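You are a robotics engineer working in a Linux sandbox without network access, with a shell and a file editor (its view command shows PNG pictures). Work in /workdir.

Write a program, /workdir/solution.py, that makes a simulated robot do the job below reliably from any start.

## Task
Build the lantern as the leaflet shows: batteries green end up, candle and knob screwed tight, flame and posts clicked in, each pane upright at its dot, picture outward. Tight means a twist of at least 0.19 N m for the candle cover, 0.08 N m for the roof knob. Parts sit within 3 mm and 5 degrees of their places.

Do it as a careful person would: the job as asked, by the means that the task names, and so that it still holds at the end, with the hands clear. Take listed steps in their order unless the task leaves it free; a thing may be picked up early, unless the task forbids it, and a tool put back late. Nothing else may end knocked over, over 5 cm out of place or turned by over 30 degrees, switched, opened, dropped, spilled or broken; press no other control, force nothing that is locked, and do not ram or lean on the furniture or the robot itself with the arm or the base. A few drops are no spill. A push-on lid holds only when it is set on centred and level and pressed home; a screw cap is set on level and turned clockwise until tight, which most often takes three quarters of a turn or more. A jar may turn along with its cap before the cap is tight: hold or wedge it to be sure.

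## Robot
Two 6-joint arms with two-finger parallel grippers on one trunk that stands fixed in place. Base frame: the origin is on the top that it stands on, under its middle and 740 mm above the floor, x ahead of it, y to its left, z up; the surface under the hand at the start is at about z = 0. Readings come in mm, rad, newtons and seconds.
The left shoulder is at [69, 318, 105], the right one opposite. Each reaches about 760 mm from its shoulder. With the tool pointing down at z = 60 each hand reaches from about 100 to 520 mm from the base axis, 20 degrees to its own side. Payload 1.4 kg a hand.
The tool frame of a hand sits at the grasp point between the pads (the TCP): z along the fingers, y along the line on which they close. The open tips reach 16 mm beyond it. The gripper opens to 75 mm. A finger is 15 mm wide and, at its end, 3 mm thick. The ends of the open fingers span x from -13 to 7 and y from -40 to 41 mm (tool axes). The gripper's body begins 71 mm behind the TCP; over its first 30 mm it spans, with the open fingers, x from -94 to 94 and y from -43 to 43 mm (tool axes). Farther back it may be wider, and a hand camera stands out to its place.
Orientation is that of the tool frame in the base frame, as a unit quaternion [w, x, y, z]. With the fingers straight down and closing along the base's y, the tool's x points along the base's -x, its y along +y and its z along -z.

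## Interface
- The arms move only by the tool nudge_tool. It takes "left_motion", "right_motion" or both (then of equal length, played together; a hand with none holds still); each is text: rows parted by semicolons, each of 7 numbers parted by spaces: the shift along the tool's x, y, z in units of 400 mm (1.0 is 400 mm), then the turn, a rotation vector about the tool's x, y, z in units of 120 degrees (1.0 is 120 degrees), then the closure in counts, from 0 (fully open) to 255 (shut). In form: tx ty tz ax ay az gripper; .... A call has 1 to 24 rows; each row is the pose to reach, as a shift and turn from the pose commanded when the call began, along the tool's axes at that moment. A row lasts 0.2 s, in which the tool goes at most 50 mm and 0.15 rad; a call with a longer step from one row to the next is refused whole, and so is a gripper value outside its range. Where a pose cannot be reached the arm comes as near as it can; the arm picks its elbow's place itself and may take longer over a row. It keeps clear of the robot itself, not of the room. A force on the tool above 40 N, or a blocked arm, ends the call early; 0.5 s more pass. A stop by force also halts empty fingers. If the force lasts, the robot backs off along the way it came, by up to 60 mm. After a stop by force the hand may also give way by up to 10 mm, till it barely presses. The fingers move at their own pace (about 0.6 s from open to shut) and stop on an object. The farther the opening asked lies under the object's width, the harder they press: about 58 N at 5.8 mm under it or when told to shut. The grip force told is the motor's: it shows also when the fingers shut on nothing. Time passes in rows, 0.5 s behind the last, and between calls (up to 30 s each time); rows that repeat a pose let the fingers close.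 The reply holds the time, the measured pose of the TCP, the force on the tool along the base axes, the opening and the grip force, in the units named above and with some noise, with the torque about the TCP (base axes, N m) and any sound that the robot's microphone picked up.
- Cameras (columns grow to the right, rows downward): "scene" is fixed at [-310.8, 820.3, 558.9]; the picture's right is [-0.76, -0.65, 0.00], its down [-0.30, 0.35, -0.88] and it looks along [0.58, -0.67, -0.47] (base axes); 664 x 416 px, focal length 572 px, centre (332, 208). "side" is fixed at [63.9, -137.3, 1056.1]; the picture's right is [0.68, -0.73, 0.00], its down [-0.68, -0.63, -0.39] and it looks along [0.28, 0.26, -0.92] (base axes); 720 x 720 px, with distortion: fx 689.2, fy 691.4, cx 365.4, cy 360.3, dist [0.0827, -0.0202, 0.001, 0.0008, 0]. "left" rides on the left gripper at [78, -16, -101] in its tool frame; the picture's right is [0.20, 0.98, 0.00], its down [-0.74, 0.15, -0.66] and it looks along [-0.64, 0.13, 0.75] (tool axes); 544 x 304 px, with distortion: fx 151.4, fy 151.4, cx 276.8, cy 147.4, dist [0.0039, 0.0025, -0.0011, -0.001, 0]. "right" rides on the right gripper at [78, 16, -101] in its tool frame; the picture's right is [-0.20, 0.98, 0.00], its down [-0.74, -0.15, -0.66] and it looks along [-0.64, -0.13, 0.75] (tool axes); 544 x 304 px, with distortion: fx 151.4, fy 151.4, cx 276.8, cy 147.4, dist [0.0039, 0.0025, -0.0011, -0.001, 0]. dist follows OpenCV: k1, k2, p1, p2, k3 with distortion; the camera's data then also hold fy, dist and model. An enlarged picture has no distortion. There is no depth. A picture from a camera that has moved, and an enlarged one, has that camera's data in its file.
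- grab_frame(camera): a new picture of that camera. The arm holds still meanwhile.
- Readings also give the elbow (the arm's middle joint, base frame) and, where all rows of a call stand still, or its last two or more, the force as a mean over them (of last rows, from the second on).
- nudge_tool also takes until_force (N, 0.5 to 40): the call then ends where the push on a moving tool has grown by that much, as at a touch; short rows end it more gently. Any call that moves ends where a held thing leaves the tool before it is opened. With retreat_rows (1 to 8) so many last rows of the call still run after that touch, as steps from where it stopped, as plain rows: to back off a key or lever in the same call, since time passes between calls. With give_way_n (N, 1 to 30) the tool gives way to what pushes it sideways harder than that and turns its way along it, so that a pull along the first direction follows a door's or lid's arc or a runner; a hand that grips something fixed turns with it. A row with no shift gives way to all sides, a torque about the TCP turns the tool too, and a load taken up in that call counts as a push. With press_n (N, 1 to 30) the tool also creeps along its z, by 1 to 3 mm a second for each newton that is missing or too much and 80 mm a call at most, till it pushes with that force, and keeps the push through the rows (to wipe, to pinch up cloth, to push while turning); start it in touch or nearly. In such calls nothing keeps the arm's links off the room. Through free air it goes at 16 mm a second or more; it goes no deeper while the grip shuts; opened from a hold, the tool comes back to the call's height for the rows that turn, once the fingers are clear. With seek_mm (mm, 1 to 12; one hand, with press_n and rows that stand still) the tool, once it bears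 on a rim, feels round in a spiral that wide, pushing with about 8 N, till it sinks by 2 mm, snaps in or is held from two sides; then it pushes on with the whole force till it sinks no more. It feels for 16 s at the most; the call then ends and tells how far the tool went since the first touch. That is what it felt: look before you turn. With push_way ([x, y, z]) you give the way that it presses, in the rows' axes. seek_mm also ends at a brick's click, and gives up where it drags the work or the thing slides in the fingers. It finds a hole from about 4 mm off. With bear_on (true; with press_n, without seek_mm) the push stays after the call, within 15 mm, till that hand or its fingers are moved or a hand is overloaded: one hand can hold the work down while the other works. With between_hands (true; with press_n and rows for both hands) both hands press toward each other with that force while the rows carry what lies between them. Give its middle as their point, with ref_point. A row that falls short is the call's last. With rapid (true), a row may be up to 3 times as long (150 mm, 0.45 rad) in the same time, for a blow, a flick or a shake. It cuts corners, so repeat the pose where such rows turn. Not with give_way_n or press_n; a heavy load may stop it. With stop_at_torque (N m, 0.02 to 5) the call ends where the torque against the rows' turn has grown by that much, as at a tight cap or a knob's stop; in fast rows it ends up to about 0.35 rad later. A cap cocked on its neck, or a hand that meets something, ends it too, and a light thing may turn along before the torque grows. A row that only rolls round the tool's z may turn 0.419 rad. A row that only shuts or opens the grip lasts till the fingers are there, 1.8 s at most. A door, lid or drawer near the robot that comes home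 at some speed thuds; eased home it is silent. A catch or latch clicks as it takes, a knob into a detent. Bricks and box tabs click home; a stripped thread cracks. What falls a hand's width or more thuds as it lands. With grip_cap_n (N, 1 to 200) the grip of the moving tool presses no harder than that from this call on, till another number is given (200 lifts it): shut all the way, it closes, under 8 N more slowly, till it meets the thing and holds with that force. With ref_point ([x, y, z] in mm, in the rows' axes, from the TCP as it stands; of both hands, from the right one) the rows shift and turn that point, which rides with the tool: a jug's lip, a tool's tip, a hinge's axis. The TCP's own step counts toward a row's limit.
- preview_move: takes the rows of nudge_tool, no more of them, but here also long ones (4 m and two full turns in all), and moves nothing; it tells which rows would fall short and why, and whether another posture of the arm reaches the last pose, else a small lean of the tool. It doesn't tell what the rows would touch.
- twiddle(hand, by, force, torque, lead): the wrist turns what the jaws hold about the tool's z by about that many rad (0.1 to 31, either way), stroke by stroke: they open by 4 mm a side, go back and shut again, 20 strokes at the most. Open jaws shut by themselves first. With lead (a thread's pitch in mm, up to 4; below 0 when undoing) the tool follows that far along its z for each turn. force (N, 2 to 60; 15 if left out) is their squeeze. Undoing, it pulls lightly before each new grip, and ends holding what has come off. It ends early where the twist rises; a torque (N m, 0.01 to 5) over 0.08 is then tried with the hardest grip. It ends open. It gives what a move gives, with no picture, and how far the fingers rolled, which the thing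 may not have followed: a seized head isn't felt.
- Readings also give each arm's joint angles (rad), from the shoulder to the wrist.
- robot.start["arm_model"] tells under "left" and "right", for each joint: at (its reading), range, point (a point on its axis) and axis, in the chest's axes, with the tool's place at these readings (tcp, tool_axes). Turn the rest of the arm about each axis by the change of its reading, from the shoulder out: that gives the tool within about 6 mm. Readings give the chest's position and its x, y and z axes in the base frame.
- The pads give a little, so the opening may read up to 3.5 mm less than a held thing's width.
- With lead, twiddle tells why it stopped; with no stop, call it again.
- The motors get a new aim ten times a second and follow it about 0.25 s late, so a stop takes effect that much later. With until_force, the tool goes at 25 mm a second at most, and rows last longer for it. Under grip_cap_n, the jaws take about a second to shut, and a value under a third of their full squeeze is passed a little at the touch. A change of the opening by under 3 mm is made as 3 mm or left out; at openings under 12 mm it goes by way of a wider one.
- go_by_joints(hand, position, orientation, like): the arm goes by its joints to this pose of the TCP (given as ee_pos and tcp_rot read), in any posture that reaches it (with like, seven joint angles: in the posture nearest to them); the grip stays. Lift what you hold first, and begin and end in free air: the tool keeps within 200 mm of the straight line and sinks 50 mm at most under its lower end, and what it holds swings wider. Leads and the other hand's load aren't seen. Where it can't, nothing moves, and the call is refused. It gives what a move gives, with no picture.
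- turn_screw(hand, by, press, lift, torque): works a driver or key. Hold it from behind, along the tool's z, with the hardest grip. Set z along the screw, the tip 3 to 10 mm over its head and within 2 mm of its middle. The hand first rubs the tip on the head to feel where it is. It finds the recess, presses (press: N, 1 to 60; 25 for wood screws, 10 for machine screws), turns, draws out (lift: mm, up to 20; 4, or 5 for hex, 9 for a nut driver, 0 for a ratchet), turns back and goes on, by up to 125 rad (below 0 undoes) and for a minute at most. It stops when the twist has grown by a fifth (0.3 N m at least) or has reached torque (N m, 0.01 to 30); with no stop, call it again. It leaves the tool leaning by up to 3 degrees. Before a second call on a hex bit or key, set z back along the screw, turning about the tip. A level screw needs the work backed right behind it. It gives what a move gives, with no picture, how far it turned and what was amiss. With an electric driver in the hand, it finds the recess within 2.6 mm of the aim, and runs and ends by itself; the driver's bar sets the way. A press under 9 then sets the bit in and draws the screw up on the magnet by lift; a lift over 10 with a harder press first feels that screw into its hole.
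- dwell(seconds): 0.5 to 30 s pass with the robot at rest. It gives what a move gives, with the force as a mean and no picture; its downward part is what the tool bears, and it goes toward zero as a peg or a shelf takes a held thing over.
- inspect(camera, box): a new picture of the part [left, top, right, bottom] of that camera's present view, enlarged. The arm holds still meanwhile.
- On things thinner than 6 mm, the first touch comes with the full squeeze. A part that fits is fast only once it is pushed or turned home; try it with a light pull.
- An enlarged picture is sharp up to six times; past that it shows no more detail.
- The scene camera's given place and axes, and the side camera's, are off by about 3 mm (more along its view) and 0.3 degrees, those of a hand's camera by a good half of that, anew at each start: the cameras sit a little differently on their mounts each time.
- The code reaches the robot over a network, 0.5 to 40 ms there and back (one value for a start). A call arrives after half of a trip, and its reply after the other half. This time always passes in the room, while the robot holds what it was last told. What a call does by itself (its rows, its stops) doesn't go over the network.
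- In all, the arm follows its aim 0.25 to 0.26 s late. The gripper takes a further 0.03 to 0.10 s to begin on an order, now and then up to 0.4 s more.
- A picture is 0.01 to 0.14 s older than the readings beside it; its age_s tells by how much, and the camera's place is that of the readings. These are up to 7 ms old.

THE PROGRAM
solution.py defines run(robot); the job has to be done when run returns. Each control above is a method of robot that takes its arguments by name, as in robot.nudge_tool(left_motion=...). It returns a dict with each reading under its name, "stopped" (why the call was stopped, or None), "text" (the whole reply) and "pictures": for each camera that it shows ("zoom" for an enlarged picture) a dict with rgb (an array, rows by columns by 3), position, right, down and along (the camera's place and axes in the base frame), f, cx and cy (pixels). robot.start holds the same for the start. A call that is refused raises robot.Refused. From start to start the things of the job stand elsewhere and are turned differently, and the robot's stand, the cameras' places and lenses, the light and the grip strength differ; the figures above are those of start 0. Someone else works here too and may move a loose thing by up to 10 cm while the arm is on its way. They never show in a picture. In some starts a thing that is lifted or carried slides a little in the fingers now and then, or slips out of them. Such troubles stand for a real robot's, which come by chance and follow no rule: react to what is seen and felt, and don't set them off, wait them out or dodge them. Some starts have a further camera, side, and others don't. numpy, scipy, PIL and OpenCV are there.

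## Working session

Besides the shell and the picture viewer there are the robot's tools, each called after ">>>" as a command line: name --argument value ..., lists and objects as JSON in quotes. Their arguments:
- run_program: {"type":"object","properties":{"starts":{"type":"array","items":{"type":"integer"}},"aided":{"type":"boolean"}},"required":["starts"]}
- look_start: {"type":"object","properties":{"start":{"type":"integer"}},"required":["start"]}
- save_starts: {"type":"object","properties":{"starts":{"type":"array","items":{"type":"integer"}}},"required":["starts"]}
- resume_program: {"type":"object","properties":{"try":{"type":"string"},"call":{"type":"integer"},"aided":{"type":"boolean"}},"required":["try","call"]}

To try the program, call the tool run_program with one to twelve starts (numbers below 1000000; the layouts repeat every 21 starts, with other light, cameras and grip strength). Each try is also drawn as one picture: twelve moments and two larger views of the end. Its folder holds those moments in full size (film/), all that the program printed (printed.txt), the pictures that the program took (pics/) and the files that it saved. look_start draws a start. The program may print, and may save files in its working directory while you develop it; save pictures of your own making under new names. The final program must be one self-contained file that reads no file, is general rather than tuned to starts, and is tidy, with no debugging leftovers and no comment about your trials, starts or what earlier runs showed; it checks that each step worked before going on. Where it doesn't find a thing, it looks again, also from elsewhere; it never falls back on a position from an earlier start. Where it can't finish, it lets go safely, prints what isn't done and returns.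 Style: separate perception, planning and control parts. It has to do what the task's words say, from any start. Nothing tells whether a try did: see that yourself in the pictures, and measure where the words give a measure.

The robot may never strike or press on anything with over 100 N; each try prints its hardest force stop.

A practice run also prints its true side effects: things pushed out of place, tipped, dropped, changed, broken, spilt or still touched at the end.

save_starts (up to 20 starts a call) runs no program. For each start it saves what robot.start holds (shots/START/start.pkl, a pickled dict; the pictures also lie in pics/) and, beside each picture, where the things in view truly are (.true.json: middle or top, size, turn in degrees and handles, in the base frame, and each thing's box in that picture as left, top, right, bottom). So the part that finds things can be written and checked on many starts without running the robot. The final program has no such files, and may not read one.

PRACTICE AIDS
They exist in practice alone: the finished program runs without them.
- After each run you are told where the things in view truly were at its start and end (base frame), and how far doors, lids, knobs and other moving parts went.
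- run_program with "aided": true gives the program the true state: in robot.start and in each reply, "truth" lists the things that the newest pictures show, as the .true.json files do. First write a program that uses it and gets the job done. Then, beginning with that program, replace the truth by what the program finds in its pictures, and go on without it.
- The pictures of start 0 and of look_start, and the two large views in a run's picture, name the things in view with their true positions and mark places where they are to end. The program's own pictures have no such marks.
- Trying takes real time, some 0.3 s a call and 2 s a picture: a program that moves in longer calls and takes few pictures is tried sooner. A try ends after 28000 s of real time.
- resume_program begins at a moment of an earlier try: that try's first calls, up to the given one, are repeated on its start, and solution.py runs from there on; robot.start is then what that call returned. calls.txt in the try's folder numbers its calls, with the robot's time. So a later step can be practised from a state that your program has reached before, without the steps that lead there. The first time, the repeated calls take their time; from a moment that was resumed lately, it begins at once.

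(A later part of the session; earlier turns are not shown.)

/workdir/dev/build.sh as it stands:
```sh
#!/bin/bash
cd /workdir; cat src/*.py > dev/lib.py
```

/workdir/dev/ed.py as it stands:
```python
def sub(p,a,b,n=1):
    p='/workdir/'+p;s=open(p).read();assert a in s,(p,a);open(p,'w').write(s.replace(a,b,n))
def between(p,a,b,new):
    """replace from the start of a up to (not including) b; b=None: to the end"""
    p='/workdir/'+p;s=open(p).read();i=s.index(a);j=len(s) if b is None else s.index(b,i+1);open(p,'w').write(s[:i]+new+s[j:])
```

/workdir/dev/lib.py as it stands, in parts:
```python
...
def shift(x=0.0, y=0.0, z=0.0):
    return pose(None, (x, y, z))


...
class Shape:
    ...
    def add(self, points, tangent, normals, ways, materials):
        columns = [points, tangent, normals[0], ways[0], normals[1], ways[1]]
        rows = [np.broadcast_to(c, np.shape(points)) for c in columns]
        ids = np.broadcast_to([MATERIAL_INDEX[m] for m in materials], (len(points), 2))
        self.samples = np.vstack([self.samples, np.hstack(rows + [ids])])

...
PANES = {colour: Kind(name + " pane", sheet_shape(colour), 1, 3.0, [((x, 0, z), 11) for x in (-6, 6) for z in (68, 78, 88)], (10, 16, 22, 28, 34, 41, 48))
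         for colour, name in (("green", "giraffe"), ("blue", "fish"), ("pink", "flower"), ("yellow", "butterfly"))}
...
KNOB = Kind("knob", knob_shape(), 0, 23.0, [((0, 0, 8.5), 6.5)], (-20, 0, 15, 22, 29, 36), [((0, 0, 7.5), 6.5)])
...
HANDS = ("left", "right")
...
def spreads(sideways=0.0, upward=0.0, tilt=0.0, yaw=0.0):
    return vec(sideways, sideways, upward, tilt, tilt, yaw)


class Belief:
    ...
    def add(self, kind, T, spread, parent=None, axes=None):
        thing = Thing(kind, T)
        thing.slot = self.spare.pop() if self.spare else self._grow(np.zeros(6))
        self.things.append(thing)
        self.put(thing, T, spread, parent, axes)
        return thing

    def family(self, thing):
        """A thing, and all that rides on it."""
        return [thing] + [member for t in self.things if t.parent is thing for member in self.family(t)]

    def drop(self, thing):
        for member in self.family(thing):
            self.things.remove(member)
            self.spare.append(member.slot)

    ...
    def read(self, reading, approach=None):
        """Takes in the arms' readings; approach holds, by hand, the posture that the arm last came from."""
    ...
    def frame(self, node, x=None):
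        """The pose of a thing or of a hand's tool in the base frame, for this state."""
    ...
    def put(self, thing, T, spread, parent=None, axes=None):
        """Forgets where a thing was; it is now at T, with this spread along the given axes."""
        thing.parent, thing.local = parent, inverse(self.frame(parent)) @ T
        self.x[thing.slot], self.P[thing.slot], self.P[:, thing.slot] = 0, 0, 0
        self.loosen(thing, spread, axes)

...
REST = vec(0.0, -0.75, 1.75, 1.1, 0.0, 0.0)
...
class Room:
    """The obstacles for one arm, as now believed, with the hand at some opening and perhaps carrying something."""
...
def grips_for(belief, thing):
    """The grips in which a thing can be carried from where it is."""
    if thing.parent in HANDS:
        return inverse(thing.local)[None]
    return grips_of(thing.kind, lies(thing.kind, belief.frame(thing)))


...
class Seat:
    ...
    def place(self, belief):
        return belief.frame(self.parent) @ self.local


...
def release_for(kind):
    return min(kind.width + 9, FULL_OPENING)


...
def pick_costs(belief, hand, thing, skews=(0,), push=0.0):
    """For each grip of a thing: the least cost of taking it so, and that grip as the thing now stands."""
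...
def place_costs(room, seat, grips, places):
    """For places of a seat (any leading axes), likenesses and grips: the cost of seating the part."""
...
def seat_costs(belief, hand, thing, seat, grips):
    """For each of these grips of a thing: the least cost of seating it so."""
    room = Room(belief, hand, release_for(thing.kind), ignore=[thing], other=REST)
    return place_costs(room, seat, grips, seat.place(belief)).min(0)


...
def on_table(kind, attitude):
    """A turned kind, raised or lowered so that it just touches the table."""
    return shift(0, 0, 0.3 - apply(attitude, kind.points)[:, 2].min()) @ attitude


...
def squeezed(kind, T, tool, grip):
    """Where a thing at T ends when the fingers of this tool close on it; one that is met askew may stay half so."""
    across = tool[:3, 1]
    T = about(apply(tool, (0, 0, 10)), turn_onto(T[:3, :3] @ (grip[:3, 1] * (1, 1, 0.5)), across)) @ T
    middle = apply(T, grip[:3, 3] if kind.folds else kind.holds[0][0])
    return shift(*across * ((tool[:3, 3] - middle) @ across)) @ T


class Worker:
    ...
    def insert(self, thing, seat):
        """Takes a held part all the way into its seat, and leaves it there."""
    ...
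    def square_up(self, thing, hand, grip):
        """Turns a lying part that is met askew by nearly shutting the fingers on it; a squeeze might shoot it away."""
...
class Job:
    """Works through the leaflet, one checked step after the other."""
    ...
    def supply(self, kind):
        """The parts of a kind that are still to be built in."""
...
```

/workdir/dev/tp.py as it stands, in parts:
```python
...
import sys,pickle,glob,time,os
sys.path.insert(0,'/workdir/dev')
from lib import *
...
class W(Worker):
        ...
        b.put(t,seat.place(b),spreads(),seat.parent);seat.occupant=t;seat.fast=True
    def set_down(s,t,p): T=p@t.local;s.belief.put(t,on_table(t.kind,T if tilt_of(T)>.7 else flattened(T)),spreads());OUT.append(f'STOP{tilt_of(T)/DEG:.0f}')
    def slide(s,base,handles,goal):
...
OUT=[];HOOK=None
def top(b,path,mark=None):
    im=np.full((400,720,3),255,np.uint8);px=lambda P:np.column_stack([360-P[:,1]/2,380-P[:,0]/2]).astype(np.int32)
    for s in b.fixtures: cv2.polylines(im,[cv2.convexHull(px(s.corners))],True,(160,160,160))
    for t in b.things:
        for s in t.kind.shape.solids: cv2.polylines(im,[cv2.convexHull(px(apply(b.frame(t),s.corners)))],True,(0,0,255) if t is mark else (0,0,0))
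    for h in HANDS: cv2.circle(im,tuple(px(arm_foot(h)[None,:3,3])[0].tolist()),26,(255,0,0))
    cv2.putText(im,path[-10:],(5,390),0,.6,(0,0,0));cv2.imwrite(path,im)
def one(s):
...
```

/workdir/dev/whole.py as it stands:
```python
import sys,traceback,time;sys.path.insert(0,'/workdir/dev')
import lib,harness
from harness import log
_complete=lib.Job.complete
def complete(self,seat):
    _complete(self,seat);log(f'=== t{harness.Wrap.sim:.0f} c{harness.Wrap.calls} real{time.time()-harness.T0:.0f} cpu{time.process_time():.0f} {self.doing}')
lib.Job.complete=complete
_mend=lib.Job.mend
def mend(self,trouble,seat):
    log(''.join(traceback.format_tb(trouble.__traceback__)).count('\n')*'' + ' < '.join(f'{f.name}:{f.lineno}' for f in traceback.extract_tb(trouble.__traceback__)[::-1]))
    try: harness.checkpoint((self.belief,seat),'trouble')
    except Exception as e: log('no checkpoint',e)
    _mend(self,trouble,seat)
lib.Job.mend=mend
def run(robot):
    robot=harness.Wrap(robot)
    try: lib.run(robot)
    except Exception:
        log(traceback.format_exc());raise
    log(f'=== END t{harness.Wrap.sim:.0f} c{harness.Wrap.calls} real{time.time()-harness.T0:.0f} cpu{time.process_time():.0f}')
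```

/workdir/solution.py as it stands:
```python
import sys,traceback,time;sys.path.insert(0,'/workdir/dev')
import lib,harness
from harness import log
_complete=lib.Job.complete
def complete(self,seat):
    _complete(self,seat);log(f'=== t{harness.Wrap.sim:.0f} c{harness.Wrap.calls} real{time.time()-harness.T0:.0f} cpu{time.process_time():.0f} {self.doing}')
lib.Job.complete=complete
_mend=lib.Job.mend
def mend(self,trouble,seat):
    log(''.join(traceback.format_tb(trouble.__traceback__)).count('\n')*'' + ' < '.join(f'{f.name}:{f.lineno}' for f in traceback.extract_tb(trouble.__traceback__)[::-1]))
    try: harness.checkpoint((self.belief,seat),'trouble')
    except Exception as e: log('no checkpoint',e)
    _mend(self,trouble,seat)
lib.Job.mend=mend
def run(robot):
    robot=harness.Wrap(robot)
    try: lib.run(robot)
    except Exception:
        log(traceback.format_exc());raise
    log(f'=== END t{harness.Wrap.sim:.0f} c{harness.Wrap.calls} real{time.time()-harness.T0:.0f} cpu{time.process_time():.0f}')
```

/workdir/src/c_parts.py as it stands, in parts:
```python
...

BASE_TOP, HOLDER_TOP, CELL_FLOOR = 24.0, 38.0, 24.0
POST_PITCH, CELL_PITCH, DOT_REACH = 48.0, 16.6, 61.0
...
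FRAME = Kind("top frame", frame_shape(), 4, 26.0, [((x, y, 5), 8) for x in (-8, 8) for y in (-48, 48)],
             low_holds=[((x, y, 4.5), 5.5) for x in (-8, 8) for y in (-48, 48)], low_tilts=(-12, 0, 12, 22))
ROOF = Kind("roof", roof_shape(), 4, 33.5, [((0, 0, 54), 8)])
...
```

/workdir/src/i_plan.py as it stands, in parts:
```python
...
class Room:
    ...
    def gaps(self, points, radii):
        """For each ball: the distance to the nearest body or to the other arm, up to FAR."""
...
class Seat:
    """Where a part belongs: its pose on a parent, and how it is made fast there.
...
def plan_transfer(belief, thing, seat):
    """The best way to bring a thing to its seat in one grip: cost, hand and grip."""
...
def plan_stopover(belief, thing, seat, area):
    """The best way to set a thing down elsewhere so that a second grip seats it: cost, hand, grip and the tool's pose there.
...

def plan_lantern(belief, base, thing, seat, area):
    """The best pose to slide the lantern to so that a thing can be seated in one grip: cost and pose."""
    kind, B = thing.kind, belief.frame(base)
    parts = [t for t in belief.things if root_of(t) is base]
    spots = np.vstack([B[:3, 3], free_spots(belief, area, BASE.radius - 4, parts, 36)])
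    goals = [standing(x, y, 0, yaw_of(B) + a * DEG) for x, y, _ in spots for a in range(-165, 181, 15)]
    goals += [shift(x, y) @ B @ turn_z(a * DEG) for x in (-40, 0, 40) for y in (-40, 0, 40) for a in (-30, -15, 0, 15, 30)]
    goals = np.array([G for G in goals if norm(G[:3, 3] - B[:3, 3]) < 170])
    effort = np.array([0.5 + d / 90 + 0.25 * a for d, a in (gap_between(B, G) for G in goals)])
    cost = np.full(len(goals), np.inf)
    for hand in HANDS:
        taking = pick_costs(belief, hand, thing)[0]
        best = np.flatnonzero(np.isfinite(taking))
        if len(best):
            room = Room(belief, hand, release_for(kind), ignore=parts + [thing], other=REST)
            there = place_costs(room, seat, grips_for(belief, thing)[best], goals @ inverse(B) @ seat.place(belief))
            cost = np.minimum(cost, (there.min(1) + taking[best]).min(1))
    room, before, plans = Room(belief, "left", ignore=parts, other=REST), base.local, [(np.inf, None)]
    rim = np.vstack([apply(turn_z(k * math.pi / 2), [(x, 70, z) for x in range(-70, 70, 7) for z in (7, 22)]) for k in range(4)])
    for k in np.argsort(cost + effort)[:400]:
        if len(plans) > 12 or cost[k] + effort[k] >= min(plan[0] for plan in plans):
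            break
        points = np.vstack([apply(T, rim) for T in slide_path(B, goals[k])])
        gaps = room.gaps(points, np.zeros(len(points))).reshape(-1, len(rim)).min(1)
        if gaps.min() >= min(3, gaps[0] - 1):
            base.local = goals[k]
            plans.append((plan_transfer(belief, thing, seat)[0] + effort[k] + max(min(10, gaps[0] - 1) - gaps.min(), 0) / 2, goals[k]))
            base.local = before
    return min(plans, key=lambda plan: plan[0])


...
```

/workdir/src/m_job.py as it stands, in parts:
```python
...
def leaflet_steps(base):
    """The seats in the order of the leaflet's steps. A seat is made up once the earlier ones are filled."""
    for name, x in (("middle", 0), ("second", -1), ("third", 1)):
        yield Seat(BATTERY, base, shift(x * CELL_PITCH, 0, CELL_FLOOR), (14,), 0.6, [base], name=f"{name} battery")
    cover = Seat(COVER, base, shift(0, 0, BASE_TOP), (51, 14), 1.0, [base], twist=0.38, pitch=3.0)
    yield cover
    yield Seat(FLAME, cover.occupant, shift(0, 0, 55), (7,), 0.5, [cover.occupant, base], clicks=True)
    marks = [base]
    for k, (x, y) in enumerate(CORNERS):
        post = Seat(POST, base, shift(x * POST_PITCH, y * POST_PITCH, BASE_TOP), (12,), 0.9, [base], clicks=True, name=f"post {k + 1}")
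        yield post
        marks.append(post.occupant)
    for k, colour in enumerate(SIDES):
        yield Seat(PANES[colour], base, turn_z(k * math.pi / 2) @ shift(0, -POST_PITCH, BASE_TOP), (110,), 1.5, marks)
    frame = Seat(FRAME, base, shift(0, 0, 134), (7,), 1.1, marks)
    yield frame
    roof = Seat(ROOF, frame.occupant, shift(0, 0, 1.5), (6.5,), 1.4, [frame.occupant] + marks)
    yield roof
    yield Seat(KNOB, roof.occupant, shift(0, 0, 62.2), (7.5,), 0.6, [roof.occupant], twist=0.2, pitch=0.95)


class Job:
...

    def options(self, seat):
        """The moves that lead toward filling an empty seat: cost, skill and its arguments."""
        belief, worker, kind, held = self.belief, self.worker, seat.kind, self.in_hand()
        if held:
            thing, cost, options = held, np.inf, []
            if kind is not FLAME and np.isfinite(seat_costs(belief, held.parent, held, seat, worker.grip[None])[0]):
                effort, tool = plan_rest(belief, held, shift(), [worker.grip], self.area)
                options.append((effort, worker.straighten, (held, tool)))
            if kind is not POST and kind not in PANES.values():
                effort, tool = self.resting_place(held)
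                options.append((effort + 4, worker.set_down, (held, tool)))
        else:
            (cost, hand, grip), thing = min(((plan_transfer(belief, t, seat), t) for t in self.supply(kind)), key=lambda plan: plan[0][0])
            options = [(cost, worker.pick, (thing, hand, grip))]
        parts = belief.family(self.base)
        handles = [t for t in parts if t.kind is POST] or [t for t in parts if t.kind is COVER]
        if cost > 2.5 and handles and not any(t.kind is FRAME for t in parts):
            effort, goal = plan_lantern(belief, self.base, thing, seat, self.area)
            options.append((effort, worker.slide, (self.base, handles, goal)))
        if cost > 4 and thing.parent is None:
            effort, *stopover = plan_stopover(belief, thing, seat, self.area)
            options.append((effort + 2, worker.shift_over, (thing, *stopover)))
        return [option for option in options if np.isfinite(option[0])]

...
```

```bash
cd /workdir && python - <<'E'
import sys;sys.path.insert(0,'/workdir/dev')
from ed import *
sub('dev/tp.py','    def set_down(s,t,p)','''    def square_up(s,t,h,g): b=s.belief;T=b.frame(t);b.put(t,on_table(t.kind,squeezed(t.kind,T,T@g,g)),spreads());OUT.append('SQ')
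    def set_down(s,t,p)''')
E
cd /tmp/w; cat > p3.py <<'E'
import sys;sys.path.insert(0,'/workdir/dev')
from lib import *;import lib,tp
np.set_printoptions(precision=1,suppress=True,linewidth=200)
_o=Job.options
def opt(self,seat):
    if seat.kind is KNOB:
        b=self.belief;th=self.supply(KNOB)[0];tp.top(b,'/workdir/view/top.png',th)
        print('base',b.frame(self.base)[:3,3],'knob',b.frame(th)[:3,3])
        for h in HANDS: print(h,pick_costs(b,h,th)[0],seat_costs(b,h,th,seat,grips_for(b,th)))
        for h in ['left']:
            room = Room(b, h, release_for(KNOB), ignore=b.things, other=REST)
            xs=range(160,420,20);print('   ',list(xs))
            for y in range(300,-200,-30):
                print(y,place_costs(room,seat,grips_for(b,th),np.array([shift(x,y,seat.place(b)[2,3]) for x in xs])).min((1,2)))
    return _o(self,seat)
Job.options=opt
tp.one(110);Job.options=_o;tp.one(113)
E
OMP_NUM_THREADS=1 python p3.py
```

```text
base [290.3 177.5   0. ] knob [239.2  31.1   0. ]
left [ inf  inf 34.9 33.7  inf  inf] [inf inf inf 2.2 1.5 1.7]
right [ inf  inf  inf  inf  inf 38.3] [inf inf inf inf inf inf]
    [160, 180, 200, 220, 240, 260, 280, 300, 320, 340, 360, 380, 400]
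300 [inf 1.8 1.1 0.5 0.2 0.1 0.1 0.1 0.1 0.1 0.1 0.1 0.1]
270 [inf 1.8 1.1 0.5 0.2 0.1 0.1 0.1 0.1 0.1 0.1 0.1 0.1]
240 [2.2 1.5 0.8 0.3 0.2 0.1 0.1 0.1 0.1 0.1 0.1 0.1 0.1]
210 [1.6 0.9 0.4 0.2 0.2 0.1 0.1 0.1 0.1 0.1 0.1 0.1 0.1]
180 [0.7 0.4 0.3 0.2 0.1 0.1 0.1 0.1 0.1 0.1 0.1 0.1 0.1]
150 [0.3 0.2 0.1 0.1 0.1 0.1 0.1 0.1 0.1 0.1 0.1 0.1 0.1]
120 [0.1 0.1 0.1 0.1 0.1 0.1 0.1 0.1 0.1 0.1 0.1 0.1 0.1]
90 [0.1 0.1 0.1 0.1 0.1 0.1 0.1 0.1 0.1 0.1 0.1 0.1 0.1]
60 [0.1 0.1 0.1 0.1 0.1 0.1 0.1 0.1 0.1 0.1 0.1 0.1 0.1]
30 [0.1 0.1 0.1 0.1 0.1 0.1 0.1 0.1 0.1 0.1 0.1 0.1 0.1]
0 [0.1 0.1 0.1 0.1 0.1 0.1 0.1 0.1 0.1 0.1 0.1 0.1 0.1]
-30 [0.1 0.1 0.1 0.1 0.1 0.1 0.1 0.1 0.1 0.1 0.1 0.1 0.1]
-60 [0.1 0.1 0.1 0.1 0.1 0.1 0.1 0.1 0.1 0.1 0.1 0.1 0.4]
-90 [0.1 0.1 0.1 0.1 0.1 0.1 0.1 0.1 0.1 0.1 0.3 0.5 inf]
-120 [0.1 0.1 0.1 0.1 0.1 0.1 0.1 0.1 0.3 0.5 inf inf inf]
-150 [0.1 0.1 0.1 0.1 0.2 0.3 0.3 1.  inf inf inf inf inf]
-180 [0.2 0.3 0.3 0.5 1.7 inf inf inf inf inf inf inf inf]
110 L 5 cpu9 midL0.1 secL0.5 thiL0.5 canL0.1 flaL4.7 posL0.1 posL0.1 posL0.2 posL0.3 SLIDE(21,90) girL0.3 SLIDE(0,90) fisL0.3 SLIDE(0,90) floL0.2 SLIDE(0,90) butL0.4 topL0.2 rooL0.5 knoL35.9
113 L 8 cpu11 midR0.1 secR0.8 thiR0.3 canR0.1 flaR20.0 SQ flaR18.1 STOP90 flaR4.7 posL0.2 posL0.2 posL0.2 posR1.1 SLIDE(16,135) girL0.7 SLIDE(0,90) fisL0.8 SLIDE(0,120) floR0.2 SLIDE(0,60) butL0.6 topR0.1 rooR1.3 knoR3.8
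```

View /workdir/view/top.png

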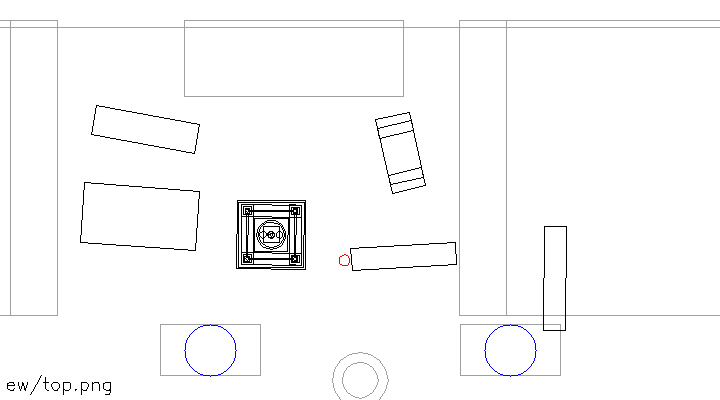

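```bash
cd /workdir; cat src/f_belief.py
```

```text
# ============================================================================
# Perception: the belief about arms, cameras and things
# ============================================================================

class Thing:
    """Something with an uncertain pose on its parent: a hand, another thing, or the table (None)."""

    def __init__(self, kind, local, parent=None):
        self.kind, self.local, self.parent = kind, local, parent
        self.slot, self.sightings, self.votes = None, [], np.zeros(4)
        self.lost, self.fixed, self.tried = False, False, []


def root_of(thing):
    return thing if thing is None or thing.parent is None or thing.parent in HANDS else root_of(thing.parent)


def spreads(sideways=0.0, upward=0.0, tilt=0.0, yaw=0.0):
    return vec(sideways, sideways, upward, tilt, tilt, yaw)


class Belief:
    """One Kalman filter over the poses of all things and cameras, and the errors of the joints.

    A joint's error is the sum of: an offset, a bend under weight, play taken up by weight, play
    taken up by the last motion, and two leftovers that fade as the joint moves far or a little.
    """

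    JOINT_SPREADS = np.array([[0.045] * 6, [0, 0.002, 0.002, 0.01, 0.01, 0], [0, 0.004, 0.004, 0.004, 0.003, 0.002],
                              [0.001] + [0.0007] * 5, [0.0035] * 6, [0.0013] + [0.0008] * 5])
    PLAY = vec(0.0023, 0.0005, 0.0005, 0.0005, 0.0006, 0.0005)
    FADES = {4: 0.4, 5: 0.005}

    def __init__(self, start):
        self.x, self.P = np.zeros(0), np.zeros((0, 0))
        self.things, self.cameras, self.feet, self.fingers, self.joint_slots = [], {}, {}, {}, {}
        self.q, self.opening, self.lash, self.features, self.spare = {}, {}, {}, {}, []
        self.fixtures = FIXTURES + UNSEEN
        for hand in HANDS:
            self.feet[hand] = self._enter(Thing(None, arm_foot(hand)), vec(7, 7, 5, 0.015, 0.015, 0.002))
            self.joint_slots[hand] = self._grow(self.JOINT_SPREADS.ravel())
            self.x[self.joint_slots[hand]][18:24] = -self.PLAY
            self.fingers[hand] = {side: self._enter(Thing(FINGER_KINDS[side], shift(), hand), spreads(0.15, 0.15, 0.002, 0.002))
                                  for side in (-1, 1)}
            self.q[hand], self.lash[hand] = joints_of(hand, start), np.zeros(6)
        self.read(start)
        for name, picture in start["pictures"].items():
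            told = View(name, picture).told
            if name in HANDS:
                camera = Thing(None, inverse(tool_pose(arm_foot(name), self.q[name])) @ told, name)
                self.cameras[name] = self._enter(camera, vec(2, 2, 2.5, 0.005, 0.005, 0.005))
            else:
                self.cameras[name] = self._enter(Thing(None, told), vec(3, 3, 5, 0.005, 0.005, 0.005))

    def _grow(self, spread):
        slot = slice(len(self.x), len(self.x) + len(spread))
        self.x = np.concatenate([self.x, np.zeros(len(spread))])
        self.P = np.pad(self.P, (0, len(spread)))
        self.P[slot, slot] = np.diag(np.square(spread))
        return slot

    def _enter(self, thing, spread):
        thing.slot = self._grow(spread)
        return thing

    def add(self, kind, T, spread, parent=None, axes=None):
        thing = Thing(kind, T)
        thing.slot = self.spare.pop() if self.spare else self._grow(np.zeros(6))
        self.things.append(thing)
        self.put(thing, T, spread, parent, axes)
        return thing

    def family(self, thing):
        """A thing, and all that rides on it."""
        return [thing] + [member for t in self.things if t.parent is thing for member in self.family(t)]

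    def drop(self, thing):
        for member in self.family(thing):
            self.things.remove(member)
            self.spare.append(member.slot)

    def snapshot(self):
        return self.x.copy(), self.P.copy(), [(t, t.parent, t.local) for t in self.things]

    def restore(self, snapshot):
        self.x, self.P, things = snapshot
        for thing, parent, local in things:
            thing.parent, thing.local = parent, local

    def read(self, reading, approach=None):
        """Takes in the arms' readings; approach holds, by hand, the posture that the arm last came from."""
        for hand in HANDS:
            for q in ([approach[hand]] if approach and hand in approach else []) + [joints_of(hand, reading)]:
                self._turn_joints(hand, q)
            self.features[hand] = self._features(hand, self.q[hand])
            self.opening[hand] = float(reading[hand + "_width"])
            for side, finger in self.fingers[hand].items():
                finger.local = shift(0, side * self.opening[hand] / 2, 0)

    def _turn_joints(self, hand, q):
        travel = q - self.q[hand]
        self.q[hand], self.lash[hand] = q, self._lash(hand, q)
        for row, fade in self.FADES.items():
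            at = self.joint_slots[hand].start + 6 * row + np.arange(6)
            kept = np.exp(-(np.abs(travel) + min(np.abs(travel).max(), 0.004)) / fade)
            self.x[at] *= kept
            self.P[at] *= kept[:, None]
            self.P[:, at] *= kept
            self.P[at, at] += (1 - kept ** 2) * self.JOINT_SPREADS[row] ** 2

    def _lash(self, hand, q):
        """To which side each joint's play is taken up after a move to this read posture, from -1 to 1."""
        play = np.maximum(-self.x[self.joint_slots[hand]][18:24], 0.001)
        return np.clip(self.lash[hand] + (q - self.q[hand]) / play, -1, 1)

    def _features(self, hand, q, kept=(1.0, 1.0)):
        torque = joint_screws(arm_foot(hand), q)[1]
        terms = np.ones(6), torque, np.tanh(torque / 0.05), self._lash(hand, q), np.ones(6) * kept[0], np.ones(6) * kept[1]
        return np.hstack([np.diag(term) for term in terms])

    def joint_error(self, hand, q=None):
        """True less read angles: now, or as expected in another read posture."""
        features = self.features[hand]
        if q is not None:
            features = self._features(hand, q, [np.exp(-np.abs(q - self.q[hand]) / fade) for fade in self.FADES.values()])
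        return features @ self.x[self.joint_slots[hand]]

    def posture(self, hand):
        return self.q[hand] + self.joint_error(hand)

    def reading_for(self, hand, posture):
        """The reading at which the arm will truly have this posture."""
        q = posture - self.joint_error(hand)
        for _ in range(4):
            q = posture - self.joint_error(hand, q)
        return q

    def frame(self, node, x=None):
        """The pose of a thing or of a hand's tool in the base frame, for this state."""
        x = self.x if x is None else x
        if node is None:
            return np.eye(4)
        if node in HANDS:
            return tool_pose(self.frame(self.feet[node], x), self.q[node] + self.features[node] @ x[self.joint_slots[node]])
        return self.frame(node.parent, x) @ node.local @ nudge_of(x[node.slot])

    def foot(self, hand):
        return self.frame(self.feet[hand])

    def held(self, hand):
        return next((thing for thing in self.things if thing.parent == hand), None)

    def _slope(self, node):
        """How the node's frame moves with the state, as twists in the base frame."""
        if node is None:
            return np.zeros((6, len(self.x)))
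        if node in HANDS:
            J = self._slope(self.feet[node])
            J[:, self.joint_slots[node]] = joint_screws(self.foot(node), self.posture(node))[0] @ self.features[node]
        else:
            J = self._slope(node.parent)
            J[:, node.slot] = adjoint(self.frame(node))
        return J

    def slope(self, node, other, at):
        """How the node moves against the other with the state, as twists in the frame at."""
        return adjoint(inverse(at)) @ (self._slope(node) - self._slope(other))

    def doubt(self, node, other, point):
        """The spread of a point of the node against the other, along the base axes and about them."""
        G = self.slope(node, other, shift(*point))
        return np.sqrt(np.maximum(np.diag(G @ self.P @ G.T), 0))

    def put(self, thing, T, spread, parent=None, axes=None):
        """Forgets where a thing was; it is now at T, with this spread along the given axes."""
        thing.parent, thing.local = parent, inverse(self.frame(parent)) @ T
        self.x[thing.slot], self.P[thing.slot], self.P[:, thing.slot] = 0, 0, 0
        self.loosen(thing, spread, axes)

    def loosen(self, thing, spread, axes=None):
        """Allows for a thing having moved by this much, along the base axes or along and about given ones."""
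        T = self.frame(thing)
        A = adjoint(inverse(T) @ (pose(None, T[:3, 3]) if axes is None else axes)) * spread
        self.P[thing.slot, thing.slot] += A @ A.T

    def jolt(self, thing, much=1.0):
        """Allows for a thing having slid in the fingers, or with all that it is part of over the table."""
        root = root_of(thing)
        if root.parent in HANDS:
            self.loosen(root, much * vec(4, 0.5, 4, 0.04, 0.16, 0.03), self.frame(root.parent) @ shift(0, 0, 6))
        else:
            self.loosen(root, much * spreads(6, 0, 0, 0.1))

    def unsettle(self, thing):
        """Allows for a thing leaning in its seat."""
        self.loosen(thing, spreads(0.8, 2, 0.09, 0.05))

    def shake(self, hand):
        """Allows for an arm being off by more than usual in this posture."""
        at = self.joint_slots[hand].start + 24 + np.arange(6)
        self.P[at, at] += 0.012 ** 2

    def turn(self, thing, angle):
        """Counts a thing's own axes as turned about its z."""
        A = adjoint(turn_z(-angle))
        thing.local = thing.local @ turn_z(angle)
        self.P[thing.slot] = A @ self.P[thing.slot]
        self.P[:, thing.slot] = self.P[:, thing.slot] @ A.T

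    def pin(self, thing, other, axes, spread):
        """Takes in that a thing's pose against the other is right within this spread (infinite where unknown)."""
        known = np.isfinite(spread)
        G = self.slope(thing, other, axes)[known]
        K = np.linalg.solve(G @ self.P @ G.T + np.diag(spread[known] ** 2), G @ self.P).T
        self.correct(0, K @ G @ self.P)

    def correct(self, change, gain):
        self.x = self.x + change
        self.P = self.P - (gain + gain.T) / 2
        for thing in self.things:
            thing.local, self.x[thing.slot] = thing.local @ nudge_of(self.x[thing.slot]), 0

    def balls(self, hand):
        """The balls that fill an arm as it stands."""
        centres, radii = arm_balls(self.foot(hand), self.posture(hand)[None], hand_balls(hand, self.opening[hand]))
        return centres[0], radii
```

```bash
cd /workdir && cat > /tmp/w/e4.py <<'E'
import sys;sys.path.insert(0,'/workdir/dev')
from ed import *
sub('src/i_plan.py','''    cost = np.full(len(goals), np.inf)
    for hand in HANDS:
        taking = pick_costs(belief, hand, thing)[0]
        best = np.flatnonzero(np.isfinite(taking))
''','''    cost, before, plans = np.full(len(goals), np.inf), base.local, [(np.inf, None)]
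    for hand in HANDS:
        base.local = shift(0, 0, -1000)
        taking, base.local = pick_costs(belief, hand, thing)[0], before
        best = np.flatnonzero(np.isfinite(taking))
''')
sub('src/i_plan.py','''    room, before, plans = Room(belief, "left", ignore=parts, other=REST), base.local, [(np.inf, None)]
''','''    room = Room(belief, "left", ignore=parts, other=REST)
''')
sub('src/i_plan.py','if len(plans) > 12 or','if len(plans) > 60 or')
sub('src/m_job.py','''    frame = Seat(FRAME, base, shift(0, 0, 134), (7,), 1.1, marks)''','''    frame = Seat(FRAME, base, shift(0, 0, POST_TOP), (7,), 1.1, marks)''')
sub('src/c_parts.py','BASE_TOP, HOLDER_TOP, CELL_FLOOR = 24.0, 38.0, 24.0','BASE_TOP, HOLDER_TOP, CELL_FLOOR, POST_TOP = 24.0, 38.0, 24.0, 134.0')
sub('src/m_job.py','''    yield Seat(KNOB, roof.occupant, shift(0, 0, 62.2), (7.5,), 0.6, [roof.occupant], twist=0.2, pitch=0.95)
''','''    yield knob_seat(roof.occupant)


def knob_seat(roof):
    return Seat(KNOB, roof, shift(0, 0, 62.2), (7.5,), 0.6, [roof], twist=0.2, pitch=0.95)
''')
sub('src/m_job.py','''    def options(self, seat):''','''    def room_for_knob(self):
        """Where to slide the lantern to, if with its roof on it would bar the way to the knob; else None."""
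        belief, knob = self.belief, self.supply(KNOB)[0]
        roof = belief.add(ROOF, belief.frame(self.base) @ shift(0, 0, POST_TOP), spreads(), self.base)
        seat, goal = knob_seat(roof), None
        if all(plan[0] > 8 for plan in (plan_transfer(belief, knob, seat), plan_stopover(belief, knob, seat, self.area))):
            effort, place = plan_lantern(belief, self.base, knob, seat, self.area)
            goal = place if effort < 8 else None
        belief.drop(roof)
        return goal

    def options(self, seat):''')
sub('src/m_job.py','''        if cost > 4 and thing.parent is None:''','''        if kind is FRAME and not held and (goal := self.room_for_knob()) is not None:
            options.append((0, worker.slide, (self.base, handles, goal)))
        if cost > 4 and thing.parent is None:''')
E
python /tmp/w/e4.py && dev/build.sh; export OMP_NUM_THREADS=1; python dev/tp.py 110 112 121 119 2>&1 | cut -c1-280
```

```text
112 L 7 cpu20 midL0.1 secL0.8 thiR0.5 canL0.1 flaR4.4 posL0.1 posL0.1 posL0.1 posL0.1 SLIDE(36,90) girL0.3 SLIDE(0,90) fisL0.2 SLIDE(0,90) floL0.2 SLIDE(0,90) butL0.3 topL0.1 rooL0.7 knoR9.3 STOP26 knoL3.8
119 L 14 cpu15 midL0.1 secL1.0 thiR0.9 canL0.1 flaL5.8 posL0.1 posL0.1 posL0.1 posL0.6 SLIDE(15,90) girL2.0 SLIDE(0,120) fisL0.4 SLIDE(0,90) floL0.4 SLIDE(0,105) butL1.1 topL0.1 rooL0.8 knoL4.1
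121 L 16 cpu25 midL0.1 secL0.5 thiL0.4 canL0.1 flaR10.4 STOP90 flaR4.2 posL0.2 posL0.2 posL0.2 posL0.7 SLIDE(48,105) girL0.2 SLIDE(0,90) fisL0.2 SLIDE(0,90) floL0.2 SLIDE(0,90) butL0.3 topL0.2 rooL0.5 knoL3.9
multiprocessing.pool.RemoteTraceback: 
"""
Traceback (most recent call last):
  File "/workdir/dev/lib.py", line 2916, in complete
    self.advance(seat)
    ~~~~~~~~~~~~^^^^^^
  File "/workdir/dev/lib.py", line 2996, in advance
    return skill(*arguments)
  File "/workdir/dev/tp.py", line 37, in slide
    if hand is None: raise Trouble("cannot slide")
                     ^^^^^^^^^^^^^^^^^^^^^^^^^^^^^
lib.Trouble: cannot slide

During handling of the above exception, another exception occurred:

Traceback (most recent call last):
  File "/workdir/dev/tp.py", line 67, in one
    j.mend=mend;j.build()
                ~~~~~~~^^
  File "/workdir/dev/lib.py", line 2892, in build
    self.complete(seat)
    ~~~~~~~~~~~~~^^^^^^
  File "/workdir/dev/lib.py", line 2917, in complete
    except (Trouble, self.arms.robot.Refused) as trouble:
                     ^^^^^^^^^
AttributeError: 'Job' object has no attribute 'arms'
"""

The above exception was the direct cause of the following exception:

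Traceback (most recent call last):
  File "/workdir/dev/tp.py", line 72, in <module>
    with mp.Pool(2) as p: p.map(one,S,1)
                          ~~~~~^^^^^^^^^
AttributeError: 'Job' object has no attribute 'arms'
```

```bash
cd /workdir && cat > /tmp/w/e5.py <<'E'
import sys;sys.path.insert(0,'/workdir/dev')
from ed import *
sub('src/m_job.py','''    yield knob_seat(roof.occupant)


def knob_seat(roof):
    return Seat(KNOB, roof, shift(0, 0, 62.2), (7.5,), 0.6, [roof], twist=0.2, pitch=0.95)
''','''    yield Seat(KNOB, roof.occupant, shift(0, 0, 62.2), (7.5,), 0.6, [roof.occupant], twist=0.2, pitch=0.95)
''')
s=open('/workdir/src/m_job.py').read()
a=s.index('    def room_for_knob');b=s.index('    def options')
s=s[:a]+s[b:]
open('/workdir/src/m_job.py','w').write(s)
sub('src/m_job.py','''        if kind is FRAME and not held and (goal := self.room_for_knob()) is not None:
            options.append((0, worker.slide, (self.base, handles, goal)))
''','')
sub('src/m_job.py','''            options = [(cost, worker.pick, (thing, hand, grip))]
''','''            cost += crowding(belief, self.base)
            options = [(cost, worker.pick, (thing, hand, grip))]
''')
sub('src/m_job.py','''        if cost > 2.5 and handles and not any(t.kind is FRAME for t in parts):''','''        if cost > 2.5 and handles and kind not in (FRAME, ROOF, KNOB):''')
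sub('src/m_job.py','''        if cost > 4 and thing.parent is None:''','''        if cost > 4 and thing.parent is None and kind not in PANES.values():''')
sub('src/i_plan.py','''def plan_lantern(''','''def crowding(belief, base):
    """The last pane ends all sliding of the lantern: the cost of its then standing where its roof would bar the way to the knob."""
    if sum(t.kind in PANES.values() for t in belief.family(base)) < len(PANES) - 1:
        return 0.0
    roof = belief.add(ROOF, belief.frame(base) @ shift(0, 0, POST_TOP), spreads(), base)
    costs = [pick_costs(belief, hand, t)[0].min() for t in belief.things if t.kind is KNOB for hand in HANDS]
    belief.drop(roof)
    return 6.0 * (min(costs, default=0) > 8)


def plan_lantern(''')
sub('src/i_plan.py','''            base.local = goals[k]
            plans.append((plan_transfer(belief, thing, seat)[0] + effort[k] + max(min(10, gaps[0] - 1) - gaps.min(), 0) / 2, goals[k]))
''','''            base.local, narrow = goals[k], max(min(10, gaps[0] - 1) - gaps.min(), 0)
            plans.append((plan_transfer(belief, thing, seat)[0] + crowding(belief, base) + effort[k] + narrow / 2, goals[k]))
''')
E
python /tmp/w/e5.py && dev/build.sh; export OMP_NUM_THREADS=1; python dev/tp.py 110 112 121 119 2>&1 | cut -c1-280; grep -n "thing.parent is None" src/m_job.py; grep -n "def rests" -A42 src/h_find.py
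```

```text
110 L 5 cpu13 midL0.1 secL0.5 thiL0.5 canL0.1 flaL4.7 posL0.1 posL0.1 posL0.2 posL0.3 SLIDE(21,90) girL0.3 SLIDE(0,90) fisL0.3 SLIDE(0,90) floL0.2 SLIDE(0,120) butL0.4 topL0.1 rooL0.5 knoL4.6
112 L 7 cpu18 midL0.1 secL0.8 thiR0.5 canL0.1 flaR4.4 posL0.1 posL0.1 posL0.1 posL0.1 SLIDE(36,90) girL0.3 SLIDE(0,90) fisL0.2 SLIDE(0,90) floL0.2 SLIDE(0,90) butL0.3 topL0.1 rooL0.7 knoR9.3 STOP26 knoL3.8
119 L 14 cpu13 midL0.1 secL1.0 thiR0.9 canL0.1 flaL5.8 posL0.1 posL0.1 posL0.1 posL0.6 SLIDE(15,90) girL2.0 SLIDE(0,120) fisL0.4 SLIDE(0,90) floL0.4 SLIDE(0,105) butL1.1 topL0.1 rooL0.8 knoL4.1
121 L 16 cpu22 midL0.1 secL0.5 thiL0.4 canL0.1 flaR10.4 STOP90 flaR4.2 posL0.2 posL0.2 posL0.2 posL0.7 SLIDE(48,105) girL0.2 SLIDE(0,90) fisL0.2 SLIDE(0,90) floL0.2 SLIDE(0,90) butL0.3 topL0.2 rooL0.5 knoL3.9
106:        if cost > 4 and thing.parent is None and kind not in PANES.values():
```

```bash
cd /workdir && grep -n "PANE_RACK\|POST_RACK" src/h_find.py | head; cp dev/whole.py solution.py; dev/build.sh
```

```text
32:    PANE_RACK: Quarry(1, "wood", ring(45, 14, count=8), 9, load=[(PANES[c], shift(x, y, 5)) for c, (x, y) in PANE_SLOTS.items()]),
33:    POST_RACK: Quarry(1, "wood", ring(22, 19, count=6), 5, load=[(POST, shift(x, 0, 19)) for x in (-78, -26, 26, 78)]),
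40:LANDMARKS = (BASE, ROOF, FRAME, COVER, PANE_RACK, POST_RACK)
```

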